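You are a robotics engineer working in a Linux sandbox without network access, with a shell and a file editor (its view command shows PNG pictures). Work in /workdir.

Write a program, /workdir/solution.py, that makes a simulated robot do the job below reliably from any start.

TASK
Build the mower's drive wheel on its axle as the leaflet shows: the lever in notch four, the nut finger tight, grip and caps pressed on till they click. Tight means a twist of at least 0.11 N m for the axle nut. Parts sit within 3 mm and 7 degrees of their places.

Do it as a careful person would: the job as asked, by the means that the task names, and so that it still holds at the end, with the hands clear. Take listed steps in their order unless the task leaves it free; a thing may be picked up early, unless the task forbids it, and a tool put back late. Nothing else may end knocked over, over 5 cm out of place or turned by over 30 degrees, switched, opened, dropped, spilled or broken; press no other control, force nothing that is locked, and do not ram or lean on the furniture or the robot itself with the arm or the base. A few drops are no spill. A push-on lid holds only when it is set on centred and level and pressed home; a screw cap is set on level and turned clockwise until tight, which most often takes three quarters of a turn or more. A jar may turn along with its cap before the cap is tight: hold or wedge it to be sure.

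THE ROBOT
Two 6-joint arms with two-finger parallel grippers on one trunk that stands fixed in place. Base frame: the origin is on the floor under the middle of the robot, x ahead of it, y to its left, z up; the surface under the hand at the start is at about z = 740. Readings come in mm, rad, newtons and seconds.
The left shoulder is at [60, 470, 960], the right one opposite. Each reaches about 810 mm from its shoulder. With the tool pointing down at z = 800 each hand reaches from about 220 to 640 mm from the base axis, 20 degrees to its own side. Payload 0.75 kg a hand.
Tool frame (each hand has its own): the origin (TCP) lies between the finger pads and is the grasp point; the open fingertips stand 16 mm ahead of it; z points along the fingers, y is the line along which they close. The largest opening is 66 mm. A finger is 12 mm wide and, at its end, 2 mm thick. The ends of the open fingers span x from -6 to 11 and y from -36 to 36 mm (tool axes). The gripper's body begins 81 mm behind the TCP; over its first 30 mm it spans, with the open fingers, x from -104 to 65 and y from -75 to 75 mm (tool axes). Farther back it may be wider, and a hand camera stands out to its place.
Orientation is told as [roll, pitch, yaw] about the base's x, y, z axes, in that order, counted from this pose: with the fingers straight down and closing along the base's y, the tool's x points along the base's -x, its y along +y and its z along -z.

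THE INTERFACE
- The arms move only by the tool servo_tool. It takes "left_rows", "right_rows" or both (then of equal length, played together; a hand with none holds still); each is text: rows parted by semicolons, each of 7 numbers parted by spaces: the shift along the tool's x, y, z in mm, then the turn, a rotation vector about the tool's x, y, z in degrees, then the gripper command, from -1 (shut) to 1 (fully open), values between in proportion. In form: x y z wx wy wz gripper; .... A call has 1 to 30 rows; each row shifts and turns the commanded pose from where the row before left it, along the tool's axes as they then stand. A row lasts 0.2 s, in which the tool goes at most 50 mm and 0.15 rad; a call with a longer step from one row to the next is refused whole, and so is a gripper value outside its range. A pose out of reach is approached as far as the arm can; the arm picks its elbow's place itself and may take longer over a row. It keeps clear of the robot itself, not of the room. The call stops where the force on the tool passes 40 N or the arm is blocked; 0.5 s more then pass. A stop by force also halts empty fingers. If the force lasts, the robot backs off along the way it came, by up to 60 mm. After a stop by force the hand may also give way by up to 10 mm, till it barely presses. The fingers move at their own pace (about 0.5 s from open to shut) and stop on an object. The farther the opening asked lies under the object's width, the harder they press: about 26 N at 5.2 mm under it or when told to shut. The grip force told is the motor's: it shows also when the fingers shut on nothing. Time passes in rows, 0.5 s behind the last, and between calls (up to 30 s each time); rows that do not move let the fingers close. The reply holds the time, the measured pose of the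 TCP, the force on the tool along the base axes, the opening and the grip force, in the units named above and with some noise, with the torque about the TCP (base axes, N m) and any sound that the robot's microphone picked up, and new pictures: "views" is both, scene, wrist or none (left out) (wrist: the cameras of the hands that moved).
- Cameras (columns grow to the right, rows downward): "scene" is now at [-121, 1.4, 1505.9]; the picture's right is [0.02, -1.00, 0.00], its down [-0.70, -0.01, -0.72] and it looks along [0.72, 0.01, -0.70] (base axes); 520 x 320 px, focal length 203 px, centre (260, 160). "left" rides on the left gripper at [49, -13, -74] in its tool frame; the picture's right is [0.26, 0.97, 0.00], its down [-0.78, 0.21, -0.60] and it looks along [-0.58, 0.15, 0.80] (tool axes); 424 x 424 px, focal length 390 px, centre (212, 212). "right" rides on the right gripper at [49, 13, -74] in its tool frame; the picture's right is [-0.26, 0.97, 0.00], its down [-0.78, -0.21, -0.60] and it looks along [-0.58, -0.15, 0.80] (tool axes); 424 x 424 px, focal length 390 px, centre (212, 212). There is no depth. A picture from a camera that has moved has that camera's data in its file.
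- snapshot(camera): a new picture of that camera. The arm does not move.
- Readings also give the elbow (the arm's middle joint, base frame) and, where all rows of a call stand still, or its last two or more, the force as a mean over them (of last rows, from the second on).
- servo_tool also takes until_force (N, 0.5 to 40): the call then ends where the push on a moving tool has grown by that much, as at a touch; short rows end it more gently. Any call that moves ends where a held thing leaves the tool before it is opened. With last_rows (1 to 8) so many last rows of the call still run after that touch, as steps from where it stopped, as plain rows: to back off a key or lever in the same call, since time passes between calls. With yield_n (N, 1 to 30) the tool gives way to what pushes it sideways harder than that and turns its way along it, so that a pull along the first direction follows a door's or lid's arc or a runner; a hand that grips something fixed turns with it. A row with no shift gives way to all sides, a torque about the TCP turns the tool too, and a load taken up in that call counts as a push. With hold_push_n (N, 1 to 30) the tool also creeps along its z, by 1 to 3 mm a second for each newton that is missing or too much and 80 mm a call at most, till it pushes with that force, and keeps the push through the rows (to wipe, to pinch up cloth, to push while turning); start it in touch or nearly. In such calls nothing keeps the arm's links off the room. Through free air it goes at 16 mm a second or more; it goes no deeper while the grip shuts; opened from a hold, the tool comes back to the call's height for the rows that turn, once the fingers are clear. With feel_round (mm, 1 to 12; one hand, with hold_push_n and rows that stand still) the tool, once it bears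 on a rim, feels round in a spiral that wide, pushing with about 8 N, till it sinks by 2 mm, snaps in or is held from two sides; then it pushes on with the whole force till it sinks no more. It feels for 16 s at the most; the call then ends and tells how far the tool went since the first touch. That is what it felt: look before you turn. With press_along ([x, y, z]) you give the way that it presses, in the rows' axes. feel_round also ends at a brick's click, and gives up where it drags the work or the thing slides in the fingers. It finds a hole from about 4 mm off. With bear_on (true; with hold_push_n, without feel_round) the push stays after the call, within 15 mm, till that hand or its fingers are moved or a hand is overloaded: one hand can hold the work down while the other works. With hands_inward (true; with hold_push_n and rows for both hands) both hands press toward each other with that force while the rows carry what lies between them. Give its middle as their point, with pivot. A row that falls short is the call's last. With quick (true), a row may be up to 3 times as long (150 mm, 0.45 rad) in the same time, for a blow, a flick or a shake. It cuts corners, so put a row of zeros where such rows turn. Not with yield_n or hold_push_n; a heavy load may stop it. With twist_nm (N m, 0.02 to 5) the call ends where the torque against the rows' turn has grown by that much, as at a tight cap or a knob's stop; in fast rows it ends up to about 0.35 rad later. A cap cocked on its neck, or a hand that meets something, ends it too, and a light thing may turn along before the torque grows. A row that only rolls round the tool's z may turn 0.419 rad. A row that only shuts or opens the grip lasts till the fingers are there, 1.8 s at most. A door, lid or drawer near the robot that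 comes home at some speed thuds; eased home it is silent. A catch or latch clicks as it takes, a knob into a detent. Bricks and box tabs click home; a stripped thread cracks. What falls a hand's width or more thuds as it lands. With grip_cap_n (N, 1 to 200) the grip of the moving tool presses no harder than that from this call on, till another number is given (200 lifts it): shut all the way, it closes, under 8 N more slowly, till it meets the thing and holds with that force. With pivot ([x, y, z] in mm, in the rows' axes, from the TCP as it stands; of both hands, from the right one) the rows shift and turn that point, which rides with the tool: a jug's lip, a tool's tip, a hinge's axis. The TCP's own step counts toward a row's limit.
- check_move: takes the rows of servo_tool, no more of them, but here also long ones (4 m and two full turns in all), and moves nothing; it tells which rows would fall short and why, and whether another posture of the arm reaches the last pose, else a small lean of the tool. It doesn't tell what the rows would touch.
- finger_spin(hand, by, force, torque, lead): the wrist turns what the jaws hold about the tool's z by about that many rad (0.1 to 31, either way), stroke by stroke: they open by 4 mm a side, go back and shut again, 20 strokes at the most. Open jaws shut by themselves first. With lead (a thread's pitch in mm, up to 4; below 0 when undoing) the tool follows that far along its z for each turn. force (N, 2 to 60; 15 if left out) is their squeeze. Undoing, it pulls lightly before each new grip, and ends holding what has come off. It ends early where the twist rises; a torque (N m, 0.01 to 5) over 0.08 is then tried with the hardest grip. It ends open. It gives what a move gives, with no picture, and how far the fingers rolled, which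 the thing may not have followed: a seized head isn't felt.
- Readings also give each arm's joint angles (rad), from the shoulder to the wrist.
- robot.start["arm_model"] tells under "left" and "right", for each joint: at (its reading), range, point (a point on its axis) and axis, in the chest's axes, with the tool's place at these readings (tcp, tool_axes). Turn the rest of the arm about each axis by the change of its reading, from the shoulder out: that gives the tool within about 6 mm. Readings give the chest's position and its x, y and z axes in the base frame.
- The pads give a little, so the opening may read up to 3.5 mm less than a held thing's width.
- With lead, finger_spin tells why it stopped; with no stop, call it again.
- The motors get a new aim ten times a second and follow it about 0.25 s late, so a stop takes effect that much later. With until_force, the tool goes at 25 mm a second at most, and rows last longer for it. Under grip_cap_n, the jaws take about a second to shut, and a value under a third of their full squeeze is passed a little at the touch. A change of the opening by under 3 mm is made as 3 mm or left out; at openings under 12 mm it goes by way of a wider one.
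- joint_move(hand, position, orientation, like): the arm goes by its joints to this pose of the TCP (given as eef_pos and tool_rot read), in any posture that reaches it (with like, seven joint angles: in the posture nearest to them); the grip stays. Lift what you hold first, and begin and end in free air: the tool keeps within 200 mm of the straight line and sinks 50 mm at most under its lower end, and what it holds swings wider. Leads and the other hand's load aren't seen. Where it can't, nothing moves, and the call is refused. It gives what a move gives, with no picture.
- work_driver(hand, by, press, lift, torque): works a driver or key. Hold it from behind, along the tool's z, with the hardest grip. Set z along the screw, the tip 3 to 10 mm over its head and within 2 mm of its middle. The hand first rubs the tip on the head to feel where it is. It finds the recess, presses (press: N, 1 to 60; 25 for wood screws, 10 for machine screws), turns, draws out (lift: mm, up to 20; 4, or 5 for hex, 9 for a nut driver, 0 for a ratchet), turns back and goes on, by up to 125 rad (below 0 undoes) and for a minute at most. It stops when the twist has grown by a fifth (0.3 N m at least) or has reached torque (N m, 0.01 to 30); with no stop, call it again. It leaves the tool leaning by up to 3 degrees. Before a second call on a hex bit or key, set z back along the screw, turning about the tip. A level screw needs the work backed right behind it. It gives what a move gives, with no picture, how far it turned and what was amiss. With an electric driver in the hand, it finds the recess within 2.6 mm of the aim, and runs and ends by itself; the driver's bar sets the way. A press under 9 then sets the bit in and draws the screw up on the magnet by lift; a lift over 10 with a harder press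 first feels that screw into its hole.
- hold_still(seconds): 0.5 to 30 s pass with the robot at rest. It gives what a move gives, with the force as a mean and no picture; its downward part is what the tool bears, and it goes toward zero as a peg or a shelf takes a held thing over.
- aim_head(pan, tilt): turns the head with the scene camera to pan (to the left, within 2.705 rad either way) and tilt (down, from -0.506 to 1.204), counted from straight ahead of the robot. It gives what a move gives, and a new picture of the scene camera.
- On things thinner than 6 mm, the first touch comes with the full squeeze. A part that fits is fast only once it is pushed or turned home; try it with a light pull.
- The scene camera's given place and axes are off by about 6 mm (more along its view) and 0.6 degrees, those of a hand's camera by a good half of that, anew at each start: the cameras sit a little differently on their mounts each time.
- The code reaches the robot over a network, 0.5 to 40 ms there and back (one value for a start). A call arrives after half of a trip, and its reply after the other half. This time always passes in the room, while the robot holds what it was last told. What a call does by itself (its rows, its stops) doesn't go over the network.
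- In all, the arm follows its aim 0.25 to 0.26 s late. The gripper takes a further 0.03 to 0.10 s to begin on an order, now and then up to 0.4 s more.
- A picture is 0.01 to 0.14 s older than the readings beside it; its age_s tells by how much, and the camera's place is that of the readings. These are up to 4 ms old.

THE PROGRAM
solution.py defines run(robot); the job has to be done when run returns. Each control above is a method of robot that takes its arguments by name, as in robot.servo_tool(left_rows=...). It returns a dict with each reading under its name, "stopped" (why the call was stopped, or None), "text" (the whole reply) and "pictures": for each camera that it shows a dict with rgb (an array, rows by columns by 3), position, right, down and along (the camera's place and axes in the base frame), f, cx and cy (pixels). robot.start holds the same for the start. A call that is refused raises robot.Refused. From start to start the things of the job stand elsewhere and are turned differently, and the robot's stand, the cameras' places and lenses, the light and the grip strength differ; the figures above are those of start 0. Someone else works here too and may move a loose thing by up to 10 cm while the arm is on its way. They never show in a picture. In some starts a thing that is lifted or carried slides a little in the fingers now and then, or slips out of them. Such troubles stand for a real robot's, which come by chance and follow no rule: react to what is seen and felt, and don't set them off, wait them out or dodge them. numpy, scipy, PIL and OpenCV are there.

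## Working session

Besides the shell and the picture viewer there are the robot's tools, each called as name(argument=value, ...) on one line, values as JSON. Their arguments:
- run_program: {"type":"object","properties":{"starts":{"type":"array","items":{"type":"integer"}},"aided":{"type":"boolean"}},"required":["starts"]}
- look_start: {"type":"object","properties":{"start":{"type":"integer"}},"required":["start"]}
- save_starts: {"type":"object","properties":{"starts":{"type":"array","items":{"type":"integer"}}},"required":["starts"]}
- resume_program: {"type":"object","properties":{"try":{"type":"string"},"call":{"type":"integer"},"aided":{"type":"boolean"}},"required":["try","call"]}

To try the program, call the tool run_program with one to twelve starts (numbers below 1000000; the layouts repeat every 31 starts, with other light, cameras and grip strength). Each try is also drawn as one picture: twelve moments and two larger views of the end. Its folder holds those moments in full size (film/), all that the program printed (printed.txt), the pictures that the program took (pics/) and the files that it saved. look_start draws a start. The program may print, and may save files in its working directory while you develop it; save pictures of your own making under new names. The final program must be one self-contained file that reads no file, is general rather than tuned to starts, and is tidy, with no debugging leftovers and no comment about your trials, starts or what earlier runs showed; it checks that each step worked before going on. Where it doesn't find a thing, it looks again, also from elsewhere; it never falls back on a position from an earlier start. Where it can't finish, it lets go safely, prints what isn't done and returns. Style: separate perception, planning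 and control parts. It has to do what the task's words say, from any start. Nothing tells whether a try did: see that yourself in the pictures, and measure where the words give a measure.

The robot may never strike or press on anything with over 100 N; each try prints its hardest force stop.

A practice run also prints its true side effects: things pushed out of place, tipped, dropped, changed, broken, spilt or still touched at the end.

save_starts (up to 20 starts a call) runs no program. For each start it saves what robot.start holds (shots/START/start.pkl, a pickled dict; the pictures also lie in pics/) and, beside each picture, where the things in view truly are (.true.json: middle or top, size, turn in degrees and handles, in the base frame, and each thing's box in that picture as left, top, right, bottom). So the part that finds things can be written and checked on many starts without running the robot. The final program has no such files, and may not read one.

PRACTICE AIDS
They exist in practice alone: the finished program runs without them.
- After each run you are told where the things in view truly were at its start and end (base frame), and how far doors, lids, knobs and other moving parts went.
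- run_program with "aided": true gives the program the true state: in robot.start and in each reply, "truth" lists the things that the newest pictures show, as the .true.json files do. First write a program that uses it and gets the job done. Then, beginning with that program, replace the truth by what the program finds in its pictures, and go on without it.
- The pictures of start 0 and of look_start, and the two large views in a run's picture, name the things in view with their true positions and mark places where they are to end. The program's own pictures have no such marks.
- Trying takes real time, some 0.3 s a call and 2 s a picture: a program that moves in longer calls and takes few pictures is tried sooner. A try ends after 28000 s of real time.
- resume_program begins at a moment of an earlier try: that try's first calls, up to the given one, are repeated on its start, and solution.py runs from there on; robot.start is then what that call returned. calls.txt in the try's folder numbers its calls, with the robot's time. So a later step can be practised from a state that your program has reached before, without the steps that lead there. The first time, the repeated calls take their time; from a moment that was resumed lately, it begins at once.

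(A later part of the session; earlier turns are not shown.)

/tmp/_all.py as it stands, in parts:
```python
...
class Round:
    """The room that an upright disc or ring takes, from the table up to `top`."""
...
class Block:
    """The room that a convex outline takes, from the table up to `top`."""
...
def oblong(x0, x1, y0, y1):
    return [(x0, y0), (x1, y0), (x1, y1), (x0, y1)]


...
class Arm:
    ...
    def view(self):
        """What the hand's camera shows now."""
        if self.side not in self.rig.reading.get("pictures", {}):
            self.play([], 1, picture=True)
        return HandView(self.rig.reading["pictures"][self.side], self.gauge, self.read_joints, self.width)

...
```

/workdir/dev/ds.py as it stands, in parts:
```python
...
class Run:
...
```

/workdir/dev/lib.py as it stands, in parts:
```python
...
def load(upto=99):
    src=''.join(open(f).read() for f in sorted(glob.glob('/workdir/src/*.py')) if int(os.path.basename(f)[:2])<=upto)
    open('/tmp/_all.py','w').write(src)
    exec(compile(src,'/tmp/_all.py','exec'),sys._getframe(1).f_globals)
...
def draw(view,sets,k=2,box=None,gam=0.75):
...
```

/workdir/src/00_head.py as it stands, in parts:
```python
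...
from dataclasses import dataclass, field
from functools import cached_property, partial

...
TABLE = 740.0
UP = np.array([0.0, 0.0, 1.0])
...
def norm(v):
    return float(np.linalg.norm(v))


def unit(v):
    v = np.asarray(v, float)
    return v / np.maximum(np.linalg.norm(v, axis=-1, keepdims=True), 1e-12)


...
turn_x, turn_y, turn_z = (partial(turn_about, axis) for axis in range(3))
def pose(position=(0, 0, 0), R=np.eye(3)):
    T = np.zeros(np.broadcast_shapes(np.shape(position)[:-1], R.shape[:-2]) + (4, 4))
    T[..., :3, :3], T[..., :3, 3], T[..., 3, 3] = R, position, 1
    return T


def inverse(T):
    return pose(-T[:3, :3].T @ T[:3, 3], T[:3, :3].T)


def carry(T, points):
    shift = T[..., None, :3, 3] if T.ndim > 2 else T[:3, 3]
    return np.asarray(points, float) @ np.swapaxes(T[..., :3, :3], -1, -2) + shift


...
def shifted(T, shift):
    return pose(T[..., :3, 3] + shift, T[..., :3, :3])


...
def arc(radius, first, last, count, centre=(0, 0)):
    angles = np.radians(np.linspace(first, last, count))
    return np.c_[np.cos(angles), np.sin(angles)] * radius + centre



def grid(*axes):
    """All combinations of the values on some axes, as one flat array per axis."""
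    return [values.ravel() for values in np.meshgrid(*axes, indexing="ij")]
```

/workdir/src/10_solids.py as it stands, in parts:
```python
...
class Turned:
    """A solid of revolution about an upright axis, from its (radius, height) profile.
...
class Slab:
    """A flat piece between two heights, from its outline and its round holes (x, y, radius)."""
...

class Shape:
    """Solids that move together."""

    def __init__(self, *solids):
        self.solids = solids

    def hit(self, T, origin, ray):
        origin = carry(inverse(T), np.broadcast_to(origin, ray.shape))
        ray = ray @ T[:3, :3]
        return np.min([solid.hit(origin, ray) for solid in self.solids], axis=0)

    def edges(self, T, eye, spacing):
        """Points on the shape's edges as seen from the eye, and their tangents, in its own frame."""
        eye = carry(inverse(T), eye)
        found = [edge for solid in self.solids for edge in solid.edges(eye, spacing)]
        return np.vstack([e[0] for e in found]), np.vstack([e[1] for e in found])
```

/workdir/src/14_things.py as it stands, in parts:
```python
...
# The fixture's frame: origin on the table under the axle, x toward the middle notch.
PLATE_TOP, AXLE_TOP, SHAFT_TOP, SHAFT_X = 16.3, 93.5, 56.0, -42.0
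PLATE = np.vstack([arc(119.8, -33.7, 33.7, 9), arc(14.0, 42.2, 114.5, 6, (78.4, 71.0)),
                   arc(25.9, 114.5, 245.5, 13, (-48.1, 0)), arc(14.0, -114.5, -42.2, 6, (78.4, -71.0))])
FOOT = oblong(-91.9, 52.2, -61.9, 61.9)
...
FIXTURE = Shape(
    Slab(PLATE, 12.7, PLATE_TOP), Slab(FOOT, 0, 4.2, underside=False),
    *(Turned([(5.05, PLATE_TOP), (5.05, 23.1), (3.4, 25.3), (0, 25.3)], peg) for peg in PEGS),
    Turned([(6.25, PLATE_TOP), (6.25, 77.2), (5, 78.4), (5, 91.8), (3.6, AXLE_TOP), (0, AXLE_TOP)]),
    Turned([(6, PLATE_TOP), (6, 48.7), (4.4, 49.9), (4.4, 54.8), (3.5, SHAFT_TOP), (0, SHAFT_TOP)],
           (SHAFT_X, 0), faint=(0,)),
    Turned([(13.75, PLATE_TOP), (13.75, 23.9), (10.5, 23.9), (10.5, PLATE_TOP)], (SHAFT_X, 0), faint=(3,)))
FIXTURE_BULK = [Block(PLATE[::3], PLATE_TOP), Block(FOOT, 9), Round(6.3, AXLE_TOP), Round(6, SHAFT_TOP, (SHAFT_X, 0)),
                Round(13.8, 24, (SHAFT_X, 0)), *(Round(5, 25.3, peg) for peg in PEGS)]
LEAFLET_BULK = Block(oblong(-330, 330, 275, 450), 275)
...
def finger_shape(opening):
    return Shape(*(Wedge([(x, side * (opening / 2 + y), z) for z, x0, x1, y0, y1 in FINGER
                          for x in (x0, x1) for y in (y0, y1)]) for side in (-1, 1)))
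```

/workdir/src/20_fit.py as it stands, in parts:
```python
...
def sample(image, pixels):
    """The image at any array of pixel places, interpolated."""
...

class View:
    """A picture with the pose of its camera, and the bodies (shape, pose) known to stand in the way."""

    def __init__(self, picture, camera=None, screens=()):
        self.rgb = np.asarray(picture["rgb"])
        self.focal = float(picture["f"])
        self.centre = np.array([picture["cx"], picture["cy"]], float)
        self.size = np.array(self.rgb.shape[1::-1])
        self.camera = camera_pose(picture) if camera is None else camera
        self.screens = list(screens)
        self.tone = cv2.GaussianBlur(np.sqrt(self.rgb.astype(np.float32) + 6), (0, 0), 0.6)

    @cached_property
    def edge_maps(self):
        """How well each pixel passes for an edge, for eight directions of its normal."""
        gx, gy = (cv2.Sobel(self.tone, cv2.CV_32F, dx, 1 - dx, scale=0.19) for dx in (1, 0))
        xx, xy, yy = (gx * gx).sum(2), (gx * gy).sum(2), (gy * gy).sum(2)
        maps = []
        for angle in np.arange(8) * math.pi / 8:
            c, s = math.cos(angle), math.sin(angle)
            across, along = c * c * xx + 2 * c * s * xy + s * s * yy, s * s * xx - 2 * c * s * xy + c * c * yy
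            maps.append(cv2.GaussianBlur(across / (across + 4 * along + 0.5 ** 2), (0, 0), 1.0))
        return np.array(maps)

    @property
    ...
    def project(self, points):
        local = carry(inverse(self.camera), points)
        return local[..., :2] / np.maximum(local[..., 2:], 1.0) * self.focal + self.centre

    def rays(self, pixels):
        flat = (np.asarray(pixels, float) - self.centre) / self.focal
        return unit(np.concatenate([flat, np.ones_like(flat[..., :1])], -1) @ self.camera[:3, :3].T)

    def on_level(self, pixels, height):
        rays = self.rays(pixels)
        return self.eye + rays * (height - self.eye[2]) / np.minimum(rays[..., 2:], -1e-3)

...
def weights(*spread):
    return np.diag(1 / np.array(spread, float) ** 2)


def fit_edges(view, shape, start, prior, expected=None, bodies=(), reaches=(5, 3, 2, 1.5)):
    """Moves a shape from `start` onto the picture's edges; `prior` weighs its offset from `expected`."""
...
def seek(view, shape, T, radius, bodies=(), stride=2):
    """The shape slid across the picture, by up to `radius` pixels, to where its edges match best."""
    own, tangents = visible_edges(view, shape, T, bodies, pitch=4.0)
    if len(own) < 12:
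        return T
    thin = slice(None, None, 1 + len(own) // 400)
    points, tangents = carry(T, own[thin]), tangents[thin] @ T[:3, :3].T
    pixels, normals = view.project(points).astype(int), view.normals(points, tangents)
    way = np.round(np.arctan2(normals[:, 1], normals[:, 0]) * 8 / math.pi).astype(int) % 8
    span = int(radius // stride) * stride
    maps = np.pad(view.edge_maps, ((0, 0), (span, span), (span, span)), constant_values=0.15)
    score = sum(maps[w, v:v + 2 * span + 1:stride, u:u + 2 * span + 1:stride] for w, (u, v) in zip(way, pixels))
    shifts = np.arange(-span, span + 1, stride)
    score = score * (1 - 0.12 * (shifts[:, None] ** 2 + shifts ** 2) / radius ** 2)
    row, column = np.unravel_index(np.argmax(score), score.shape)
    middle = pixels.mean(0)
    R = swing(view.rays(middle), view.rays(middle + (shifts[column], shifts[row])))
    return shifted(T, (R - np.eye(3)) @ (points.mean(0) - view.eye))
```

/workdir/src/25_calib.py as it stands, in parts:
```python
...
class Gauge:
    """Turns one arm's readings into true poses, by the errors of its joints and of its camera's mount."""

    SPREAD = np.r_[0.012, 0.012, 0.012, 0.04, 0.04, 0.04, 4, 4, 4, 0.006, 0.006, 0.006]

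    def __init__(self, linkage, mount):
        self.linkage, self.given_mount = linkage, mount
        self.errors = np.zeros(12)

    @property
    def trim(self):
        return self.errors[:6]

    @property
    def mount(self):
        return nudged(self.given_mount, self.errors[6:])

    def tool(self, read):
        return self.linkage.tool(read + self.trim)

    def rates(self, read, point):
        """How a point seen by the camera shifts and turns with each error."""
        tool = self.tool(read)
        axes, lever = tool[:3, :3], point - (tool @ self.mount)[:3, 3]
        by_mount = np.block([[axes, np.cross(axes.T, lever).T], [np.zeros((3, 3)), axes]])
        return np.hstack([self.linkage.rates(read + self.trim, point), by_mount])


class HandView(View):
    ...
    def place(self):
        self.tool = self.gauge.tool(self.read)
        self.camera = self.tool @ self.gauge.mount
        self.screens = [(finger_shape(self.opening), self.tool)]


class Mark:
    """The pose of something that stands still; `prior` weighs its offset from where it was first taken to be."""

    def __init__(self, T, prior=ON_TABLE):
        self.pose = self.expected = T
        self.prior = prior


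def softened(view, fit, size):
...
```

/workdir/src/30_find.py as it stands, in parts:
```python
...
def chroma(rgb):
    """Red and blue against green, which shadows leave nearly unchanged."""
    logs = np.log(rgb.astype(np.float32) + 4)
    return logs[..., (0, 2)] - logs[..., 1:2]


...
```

```bash
cd /workdir && python3 - <<'E'
p='src/10_solids.py';s=open(p).read()
a=s.index("class Shape:")
s=s[:a]+'''class Shape:
    """Solids that move together; `frame` is their pose in the shape's own frame."""

    def __init__(self, *solids, frame=np.eye(4)):
        self.solids, self.frame = solids, frame

    def hit(self, T, origin, ray):
        T = T @ self.frame
        origin = carry(inverse(T), np.broadcast_to(origin, ray.shape))
        ray = ray @ T[:3, :3]
        return np.min([solid.hit(origin, ray) for solid in self.solids], axis=0)

    def edges(self, T, eye, spacing):
        """Points on the shape's edges as seen from the eye, and their tangents, in its own frame."""
        eye = carry(inverse(T @ self.frame), eye)
        found = [edge for solid in self.solids for edge in solid.edges(eye, spacing)]
        points, tangents = (np.vstack(column) for column in zip(*found))
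        return carry(self.frame, points), tangents @ self.frame[:3, :3].T
'''
open(p,'w').write(s)

p='src/20_fit.py';s=open(p).read()
a=s.index("    @cached_property\n    def edge_maps");b=s.index("    @property\n    def eye")
s=s[:a]+'''    @cached_property
    def edge_maps(self):
        return edge_maps(self.tone)

'''+s[b:]
s=s.replace('''class View:''','''def edge_maps(tone):
    """How well each pixel passes for an edge, for eight directions of its normal."""
    gx, gy = (cv2.Sobel(tone, cv2.CV_32F, dx, 1 - dx, scale=0.19) for dx in (1, 0))
    xx, xy, yy = (cv2.transform(product, np.ones((1, 3))) for product in (gx * gx, gx * gy, gy * gy))
    maps = []
    for angle in np.arange(8) * math.pi / 8:
        c, s = math.cos(angle), math.sin(angle)
        across = c * c * xx + 2 * c * s * xy + s * s * yy
        maps.append(cv2.GaussianBlur(across / (4 * (xx + yy) - 3 * across + 0.5 ** 2), (0, 0), 1.0))
    return np.array(maps)


def direction_bins(normals):
    return np.round(np.arctan2(normals[:, 1], normals[:, 0]) * 8 / math.pi).astype(int) % 8


class View:''')
s=s.replace('''    way = np.round(np.arctan2(normals[:, 1], normals[:, 0]) * 8 / math.pi).astype(int) % 8
''','''    way = direction_bins(normals)
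''')
open(p,'w').write(s)

p='src/25_calib.py';s=open(p).read()
s=s.replace("np.r_[0.012, 0.012, 0.012, 0.04,","np.r_[0.02, 0.015, 0.02, 0.04,")
s+=''
s=s.replace('''        self.screens = [(finger_shape(self.opening), self.tool)]
''','''        self.screens = [(finger_shape(self.opening), self.tool)]

    @cached_property
    def openness(self):
        """For each pixel, how many pixels it is from the fingers and the picture's border."""
        mask = np.pad(np.ones(self.size[::-1] - 2, np.uint8), 1)
        for finger in self.screens[0][0].solids:
            corners = self.project(carry(self.tool, finger.corners)).astype(np.int32)
            cv2.fillConvexPoly(mask, cv2.convexHull(corners), 0)
        return cv2.distanceTransform(mask, cv2.DIST_L2, 3)
''')
open(p,'w').write(s)

p='src/14_things.py';s=open(p).read()
s=s.replace("PLATE_TOP, AXLE_TOP, SHAFT_TOP, SHAFT_X = 16.3, 93.5, 56.0, -42.0","PLATE_TOP, AXLE_TOP, SHAFT_TOP, SHAFT_X = 16.9, 94.1, 56.5, -42.0")
s=s.replace("Slab(PLATE, 12.7, PLATE_TOP), Slab(FOOT, 0, 4.2, underside=False)","Slab(PLATE, 13.4, PLATE_TOP), Slab(FOOT, 0, 4.6, underside=False)")
s=s.replace("[(5.05, PLATE_TOP), (5.05, 23.1), (3.4, 25.3), (0, 25.3)]","[(4.95, PLATE_TOP), (4.95, 23.6), (3.4, 26), (0, 26)]")
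s=s.replace("[(6.25, PLATE_TOP), (6.25, 77.2), (5, 78.4), (5, 91.8), (3.6, AXLE_TOP)","[(6.2, PLATE_TOP), (6.2, 77.6), (4.9, 78.8), (4.9, 92.4), (3.65, AXLE_TOP)")
s=s.replace("[(6, PLATE_TOP), (6, 48.7), (4.4, 49.9), (4.4, 54.8), (3.5","[(5.9, PLATE_TOP), (5.9, 49.1), (4.4, 50.5), (4.4, 55.3), (3.5")
s=s.replace("[(13.75, PLATE_TOP), (13.75, 23.9), (10.5, 23.9), (10.5, PLATE_TOP)]","[(13.7, PLATE_TOP), (13.7, 24.4), (10.5, 24.4), (10.5, PLATE_TOP)]").replace("Round(13.8, 24, (SHAFT_X, 0)), *(Round(5, 25.3, peg)","Round(13.8, 24.4, (SHAFT_X, 0)), *(Round(5, 26, peg)")
s+='''

@dataclass(eq=False)
class Kind:
    """A kind of part. Its frame has the origin in the middle of its underside as built in, and z along its bore."""
    name: str
    shape: Shape
    radius: float
    height: float
    level: float            # the height of the edges that show best from above
    tint: tuple             # least and most red, then least and most blue, against the table's colour
    period: float = 0.0     # the least turn about z after which it looks the same; 0 if it is round
    bulk: list = None

    def __post_init__(self):
        self.bulk = self.bulk or [Round(self.radius, self.height)]


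@dataclass(eq=False)
class Rest:
    """A way for a part to lie on the table: `frame` is its pose above a point of the table."""
    kind: Kind
    frame: np.ndarray
    shape: Shape
    level: float
    period: float
    bulk: list


def ring(radius, bore, height, chamfer=0.0):
    top = [(radius, height), (bore, height)]
    if chamfer:
        top = [(radius, height - chamfer), (radius - chamfer, height), (bore + chamfer, height), (bore, height - chamfer)]
    return Shape(Turned([(radius, 0), *top, (bore, 0), (radius, 0)], faint=(len(top) + 2,)))


def teeth(count, flank):
    tooth = np.array([(r, -half) for r, half in flank] + list(flank[::-1]))
    return np.vstack([tooth @ turn_z(2 * math.pi * i / count)[:2, :2].T for i in range(count)])


TURN = 2 * math.pi
LEVER_POST, LEVER_THICKNESS = 133.3, 7.6
ANY = (-9, 9, -9, 9)
LEVER = Kind("height lever",
             Shape(Slab(np.vstack([arc(14.05, 40, 320, 17), arc(9.05, -90, 90, 9, (133.7, 0))]), 0, LEVER_THICKNESS,
                        [(0, 0, 6.5)]),
                   Turned([(4.4, LEVER_THICKNESS), (4.4, 24.9), (3.6, 25.7), (0, 25.7)], (LEVER_POST, 0))),
             143, 26, 7.6, ANY, TURN,
             [Round(14, 7.6), Block(oblong(0, 143, -9, 9), 7.6), Round(4.5, 26, (LEVER_POST, 0))])
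BUSHING = Kind("bronze bushing", ring(9.87, 6.17, 15.9, 0.7), 10, 16, 16, ANY)
SHIELD = Kind("dust shield",
              Shape(Slab(arc(57.1, 0, 352.5, 48), 0, 2, [(SHAFT_X, 0, 10.45), (0, 0, 6.55)]),
                    Turned([(10.65, 2), (10.65, 14.6), (6.55, 14.6), (6.55, 0)], faint=(3,))),
              57, 15, 2, ANY, TURN, [Round(57, 2), Round(11, 15)])
GRIP = Kind("lever grip", Shape(Turned([(4.4, 19), (4.4, 1.2), (5.6, 0), (10, 0), (11.05, 1.05), (11.05, 24), (7, 28.2),
                                        (0, 28.2)], faint=(0,))), 11, 28, 26, ANY)
BEARING = Kind("ball bearing", Shape(Turned([(13.8, 0), (13.8, 8.5), (11.9, 8.5), (8.85, 8.5), (6.55, 8.5), (6.55, 0),
                                             (13.8, 0)], faint=(6,))), 14, 8.7, 8.5, ANY)
BRONZE_WASHER = Kind("bronze washer", ring(11.85, 6.45, 2.9), 12, 3, 3, ANY)
SLEEVE = Kind("spacer sleeve", ring(8.4, 6.45, 19.7), 8.5, 20, 20, ANY)
GEAR = Kind("pinion gear", Shape(Slab(teeth(14, [(11.3, 1.3), (13.85, 1.25), (15.6, 0.45)]), 0, 13.9, [(0, 0, 6.2)])),
            15.7, 14, 14, ANY, TURN / 14)
PINION_CAP = Kind("pinion cap", Shape(Turned([(4.5, 6), (4.5, 0), (8.5, 0), (8.5, 7.4), (7.85, 8.5), (0, 8.5)],
                                             faint=(0,))), 8.5, 8.4, 8, ANY)
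WHEEL = Kind("drive wheel",
             Shape(Turned([(87, 0), (93, 6), (93, 34), (87, 41), (61.5, 41), (58, 41), (58, 33), (18.65, 33),
                           (18.65, 45), (14.1, 45), (14.1, 39), (8.9, 39), (8.9, 0)], faint=(0, 1, 2, 3, 12))),
             94, 46, 41, ANY, bulk=[Round(94, 42, inner=57), Round(94, 35), Round(18.7, 45.5)])
STEEL_WASHER = Kind("steel washer", ring(10.75, 5.65, 2.25), 11, 2.3, 2, ANY)
NUT = Kind("axle nut", Shape(Slab(arc(9.6, 0, 300, 6), 0, 9.8, [(0, 0, 5.25)])), 9.8, 10, 10, ANY, TURN / 6)
HUB_CAP = Kind("hub cap", Shape(Turned([(19, 30), (19, 0), (22.9, 0), (22.9, 33.6), (19.9, 36.7), (0, 36.7)],
                                       faint=(0,))), 23, 37, 35, ANY)


def upright(kind):
    return Rest(kind, np.eye(4), kind.shape, kind.level, kind.period, kind.bulk)


def on_side(kind):
    frame = pose((-kind.height / 2, 0, kind.radius), turn_y(math.pi / 2))
    bulk = [Block(oblong(-kind.height / 2, kind.height / 2, -kind.radius, kind.radius), 2 * kind.radius)]
    return Rest(kind, frame, Shape(*kind.shape.solids, frame=frame), kind.radius + 2, TURN, bulk)


def on_stand(kind, neck, peg):
    seat = 14.0
    stand = Turned([(16.9, -seat), (16.9, 3.3 - seat), (neck, 3.3 - seat), (neck, 0), (peg, 0), (peg, 3.7),
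                    (peg - 1.05, 5), (0, 5)], faint=(4,))
    frame = pose(seat * UP)
    return Rest(kind, frame, Shape(stand, *kind.shape.solids, frame=frame), seat + kind.height, 0.0,
                [Round(17, 3.5), Round(neck, seat + 5)])


LAID_OUT = [upright(kind) for kind in (WHEEL, SHIELD, LEVER, HUB_CAP, BEARING, GEAR, BUSHING, SLEEVE, PINION_CAP, NUT)]
LAID_OUT += [on_side(GRIP), on_stand(BRONZE_WASHER, 8.1, 5.65), on_stand(STEEL_WASHER, 7.45, 4.7)]
'''
open(p,'w').write(s)

p='src/30_find.py';s=open(p).read()
s+='''

class Overhead:
    """A hand's picture laid flat as if seen from straight above, in cells of 1 mm, to search it for outlines."""

    SPAN, BORDER, UNSEEN = 460, 150, 0.1

    def __init__(self, view):
        self.view, self.levels = view, {}
        self.corner = view.on_level(view.centre, TABLE)[:2] - self.SPAN / 2

    def maps(self, level):
        level = 4 * round(level / 4)
        if level not in self.levels:
            x, y = np.meshgrid(*(start + np.arange(self.SPAN) for start in self.corner))
            pixels = self.view.project(np.stack([x, y, np.full_like(x, TABLE + level)], -1))
            maps = edge_maps(sample(self.view.tone, pixels))
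            maps[:, sample(self.view.openness, pixels) < 5] = self.UNSEEN
            self.levels[level] = np.pad(maps, ((0, 0), (self.BORDER,) * 2, (self.BORDER,) * 2),
                                        constant_values=self.UNSEEN)
        return self.levels[level]

    def places(self, rest, count=2, least=0.22):
        """The poses at which the picture matches the part's outline best."""
        maps, scores, outlines = self.maps(rest.level), [], outlines_of(rest)
        for _, cells, ways in outlines:
            scores.append(sum(maps[way, y:y + self.SPAN:2, x:x + self.SPAN:2]
                              for (x, y), way in zip(cells + self.BORDER, ways)) / len(ways))
        score, turn = np.max(scores, axis=0), np.argmax(scores, axis=0)
        found = []
        while len(found) < count and score.max() > least:
            y, x = np.unravel_index(np.argmax(score), score.shape)
            found.append(pose([*(self.corner + (2 * x, 2 * y)), TABLE], turn_z(outlines[turn[y, x]][0])))
            cv2.circle(score, (int(x), int(y)), int(rest.kind.radius), 0, -1)
        return found


@cache
def outlines_of(rest):
    """For each of a part's distinct turns: the cells of its outline from above, and their normals' directions."""
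    eye = np.array([0.1, 0, 5000])
    points, tangents = rest.shape.edges(np.eye(4), eye, 1.0)
    shown = np.isinf(rest.shape.hit(np.eye(4), points, unit(eye - points)))
    shown &= (abs(points[:, 2] - rest.level) < 4.5) & (abs(tangents[:, 2]) < 0.9)
    thin = np.flatnonzero(shown)[::1 + shown.sum() // 90]
    points, normals = points[thin], np.cross(tangents[thin], UP)
    count = max(1, math.ceil(rest.period * np.linalg.norm(points[:, :2], axis=1).max() / 3 ** (1 + (rest.kind.radius > 50))))
    return [(angle, np.round(points @ turn_z(angle).T)[:, :2].astype(int), direction_bins(normals @ turn_z(angle).T))
            for angle in np.arange(count) * rest.period / count]


def table_tint(view):
    tints = chroma(view.rgb[::4, ::4])[view.openness[::4, ::4] > 3]
    green = tints[(tints[:, 0] < -0.06) & (tints[:, 1] < 0.05)]
    return np.median(green, axis=0) if len(green) > 300 else np.array([-0.35, -0.18])


def tint_of(view, shape, T):
    """The colour of the pixels that a shape covers, against the table's."""
    pixels = view.project(carry(T, shape.edges(T, view.eye, 3.0)[0]))
    pixels = np.transpose(grid(*np.linspace(pixels.min(0), pixels.max(0), 24).T))
    pixels = pixels[np.isfinite(shape.hit(T, view.eye, view.rays(pixels))) & (sample(view.openness, pixels) > 2)]
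    if len(pixels) < 10:
        return np.zeros(2)
    return chroma(sample(view.rgb, pixels).mean(0)) - table_tint(view)


@dataclass(eq=False)
class Find:
    """A part as one picture shows it."""
    rest: Rest
    view: HandView
    fit: Fit
    score: float


def examine(view, rest, T, reach=5, spread=3.0):
    """How well a picture bears out a part lying within `reach` pixels of T."""
    prior = weights(spread, spread, 1.0, 0.01, 0.01, 0.15)
    start = seek(view, rest.shape, T, reach, stride=1 if reach < 12 else 2)
    start = shifted(T, view.on_level(view.project(start[:3, 3]), TABLE) - T[:3, 3])
    fit = fit_edges(view, rest.shape, start, prior, reaches=(5, 3, 2, 1.5) if rest.kind.radius > 50 else (2.5, 1.5))
    return Find(rest, view, fit, fit.support)


def search(view, rests):
    overhead = Overhead(view)
    return [examine(view, rest, T) for rest in rests for T in overhead.places(rest)]
'''
open(p,'w').write(s)
E
sed -i 's/^from functools import cached_property, partial/from functools import cache, cached_property, partial/' src/00_head.py
cd dev && cat > det.py <<'E'
from ds import *
rows=[];t0=time.time();nv=0
for n in sys.argv[1:]:
    r=Run(n)
    for i,v in enumerate(r.V):
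        if v.tag!='survey': continue
        nv+=1;tr=[t for w in r.V[max(0,i-40):i+1] for t in w.truth]
        got=[]
        for f in search(v,LAID_OUT):
            c=carry(f.fit.pose,(64.5,0,0) if f.rest.kind is LEVER else (0,0,0))
            near=[t['name'] for t in tr if norm(c[:2]-t['centre'][:2])<(18 if max(t['size'])<100 else 18)]
            tint=tint_of(v,f.rest.kind.shape,f.fit.pose@f.rest.frame)
            total=len(f.rest.shape.edges(f.fit.pose,v.eye,3*norm(v.eye-f.fit.pose[:3,3])/v.focal)[0])
            rows.append((f.rest.kind.name,f.rest.kind.name in near,f.score,*tint,f.fit.count,n,i,near[-1] if near else '-',c))
print((time.time()-t0)/nv)
for k in [x.kind.name for x in LAID_OUT]:
    print(k)
    print('   T',' '.join('%.2f(%.1f,%.1f)'%r[2:5] for r in sorted(rows,key=lambda r:r[2]) if r[0]==k and r[1])[:900])
    print('   F',' '.join('%.2f(%.1f,%.1f;%d;%s)'%(*r[2:6],r[8][-7:]) for r in sorted(rows,key=lambda r:-r[2]) if r[0]==k and not r[1] and r[2]>.4)[:330])
E
python3 det.py 010_start2 010_start7
```

```text
0.9192175964514414
drive wheel
   T 0.75(0.3,0.1) 0.83(0.3,0.1) 0.83(0.3,0.1) 0.84(0.3,0.1) 0.86(0.3,0.1) 0.87(0.3,0.1)
   F 0.44(0.3,0.1;356;-)
dust shield
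   T 0.77(0.3,0.2) 0.78(0.2,0.2) 0.83(0.3,0.2) 0.84(0.2,0.2) 0.85(0.3,0.2) 0.86(0.3,0.2) 0.87(0.2,0.1) 0.94(0.2,0.2)
   F 0.60(0.3,0.0;79;-) 0.47(0.4,-0.0;104;-) 0.44(0.5,0.1;206;-) 0.44(0.4,0.1;223;-) 0.44(0.3,0.1;134;-) 0.43(0.3,0.2;100;e wheel) 0.43(0.3,0.1;144;-) 0.42(0.4,-0.0;206;-)
height lever
   T 0.49(0.2,0.1) 0.64(0.2,0.1) 0.78(0.3,0.1) 0.84(0.3,0.1) 0.85(0.2,0.2) 0.92(0.3,0.1)
   F 0.72(0.3,0.0;101;-) 0.53(0.3,0.1;226;-) 0.48(0.3,-0.1;140;-) 0.44(0.3,0.1;220;-) 0.42(0.3,-0.0;156;-) 0.41(0.3,0.1;99;-)
hub cap
   T 0.77(1.6,0.1) 0.87(1.4,0.1)
   F 0.47(0.3,0.1;86;-) 0.47(0.5,0.1;112;-) 0.45(0.5,-0.0;103;-)
ball bearing
   T 0.75(0.6,0.1) 0.83(0.6,0.1) 0.84(0.5,0.1) 0.85(0.5,0.1)
   F 0.63(0.3,0.1;84;-) 0.59(0.3,0.1;80;-) 0.51(1.3,0.2;114;-) 0.50(1.2,0.2;120;-) 0.49(0.7,-0.0;98;-) 0.47(0.3,0.1;123;-) 0.47(0.5,-0.3;131; washer) 0.46(0.3,0.0;95;-) 0.44(0.7,0.1;79;-) 0.44(0.5,-0.4;115; washer) 0.44(1.3,-0.0;82;-) 0.42(0.3,0.1;117;-) 0.42(1.3,0.1;93;-) 0.41(0.2,0.2;124;-) 0.40(1.2,0.2;152;-) 0.40(0.4,-0.3;129; wa
pinion gear
   T 0.81(0.2,0.2) 0.83(0.2,0.2) 0.87(0.2,0.2) 0.93(0.2,0.2)
   F 0.51(0.3,0.1;72;-) 0.49(0.3,-0.1;77;-) 0.49(0.5,-0.0;75;-) 0.49(0.3,0.0;79;-) 0.48(0.6,-0.1;79;-) 0.45(0.3,0.1;67;-) 0.44(0.6,-0.0;80;-) 0.44(0.3,0.0;87;-) 0.43(0.5,0.1;125;bearing) 0.42(0.5,0.1;108;bearing)
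bronze bushing
   T 0.79(0.5,-0.4) 0.82(0.5,-0.4)
   F 0.64(0.3,0.1;61;-) 0.60(0.5,0.1;108;bearing) 0.57(0.5,0.1;109;bearing) 0.57(0.2,0.1;106; shield) 0.56(0.3,-0.0;65;-) 0.56(0.2,0.1;74; sleeve) 0.54(0.6,0.1;107;bearing) 0.53(0.3,0.1;121;e wheel) 0.53(0.3,0.1;95;-) 0.51(0.3,0.1;84;e wheel) 0.51(0.5,0.1;114;bearing) 0.51(0.2,0.1;95; sleeve) 0.51(0.2,0.1;104; sleeve) 0.50(0.3,0.1;65
spacer sleeve
   T 0.65(0.2,0.1) 0.68(0.2,0.1) 0.71(0.2,0.1) 0.78(0.2,0.1)
   F 0.79(0.4,0.1;71;bearing) 0.72(0.4,0.1;68;bearing) 0.70(0.5,0.1;69;bearing) 0.69(0.5,0.1;67;bearing) 0.61(0.5,-0.4;54;bushing) 0.60(0.5,-0.4;61;bushing) 0.57(0.4,-0.5;70;xle nut) 0.54(0.3,0.2;70; washer) 0.52(0.3,-0.0;45;-) 0.50(0.2,0.2;55;on gear) 0.50(0.2,0.2;63;on gear) 0.49(0.4,-0.3;69; washer) 0.49(0.2,0.1;77; shield) 0.47(0
pinion cap
   T 0.73(-0.2,0.6) 0.78(-0.1,0.5) 0.79(-0.2,0.6) 0.80(-0.2,0.6)
   F 0.74(0.3,0.1;58;bearing) 0.71(0.3,0.1;55;bearing) 0.70(0.2,0.1;59; sleeve) 0.68(0.5,-0.4;52;bushing) 0.66(0.3,0.1;31;-) 0.66(0.4,0.1;58;bearing) 0.64(0.5,-0.4;43;bushing) 0.63(0.4,-0.5;56;xle nut) 0.61(0.3,-0.0;33;-) 0.61(1.4,-0.1;37;-) 0.61(0.2,0.1;49; sleeve) 0.59(0.4,0.1;55;bearing) 0.57(0.4,-0.5;56;xle nut) 0.55(0.3,-0.0;36;
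axle nut
   T 0.70(0.4,-0.6) 0.82(0.4,-0.5)
   F 0.61(0.3,0.1;41;-) 0.56(0.5,0.1;68;bearing) 0.54(0.3,0.1;40;-) 0.53(0.5,-0.5;61;bushing) 0.53(0.3,0.2;56; shield) 0.53(0.5,0.1;70;bearing) 0.52(0.2,0.1;67; shield) 0.51(0.6,0.1;66;bearing) 0.50(0.4,0.1;72;bearing) 0.50(0.2,0.2;57;on gear) 0.48(0.2,0.2;57; shield) 0.48(0.3,0.1;72; sleeve) 0.48(0.2,0.1;75;e wheel) 0.47(0.2,0.1;50;
lever grip
   T 0.70(0.4,-0.9) 0.75(0.3,-0.1)
   F 0.61(0.7,0.1;59;-) 0.54(0.6,0.0;57;-) 0.52(0.3,0.1;69;-) 0.52(0.7,0.1;61;-) 0.50(1.2,0.1;63;-) 0.50(0.3,0.1;50;-) 0.49(0.2,0.1;68;on gear) 0.46(1.3,0.1;84;-) 0.46(0.3,0.1;63;-) 0.45(0.3,-0.2;79; washer) 0.45(1.0,0.1;69;-) 0.44(0.5,0.1;99;bearing) 0.43(1.3,-0.0;75;-) 0.43(0.5,0.1;104;bearing) 0.43(1.0,0.2;69;-) 0.42(0.5,-0.3;100;
bronze washer
   T 0.77(0.4,-0.4) 0.78(0.5,-0.4) 0.79(0.3,-0.4) 0.81(0.5,-0.3)
   F 0.58(0.3,0.2;153; washer) 0.58(0.3,0.2;153; washer) 0.57(0.3,0.0;140; washer) 0.57(0.3,0.0;145; washer) 0.48(0.6,0.1;154;bearing) 0.46(0.2,0.2;132;on gear) 0.46(0.7,0.1;150;bearing) 0.46(0.2,0.2;143;on gear) 0.45(0.6,0.1;161;bearing) 0.43(0.3,0.1;123;-)
steel washer
   T 0.65(0.3,0.1) 0.67(0.3,0.1) 0.82(0.3,0.2) 0.82(0.3,0.2)
   F 0.64(0.5,-0.4;147; washer) 0.62(0.4,-0.4;145; washer) 0.58(0.3,-0.4;144; washer) 0.55(0.5,-0.4;128; washer) 0.48(0.2,0.2;124;on gear) 0.46(0.2,0.2;138;on gear) 0.44(0.6,0.1;144;bearing) 0.40(0.7,0.1;152;bearing)
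```

```bash
cd /workdir/dev && cat > t2.py <<'E'
from ds import *
r=Run('010_start7',False);v=r.scene
sets=[np.array([(x,y,z) for x in(100,150,200) for y in range(-600,601,20)]) for z in(830,)]
ims=[draw(v,sets,k=2)]
r2=pickle.load(open('/workdir/runs/009_start17/log.pkl','rb'))
cv2.imwrite('/workdir/v/b.png',ims[0])
E
python3 t2.py
```

```text
(no output)
```

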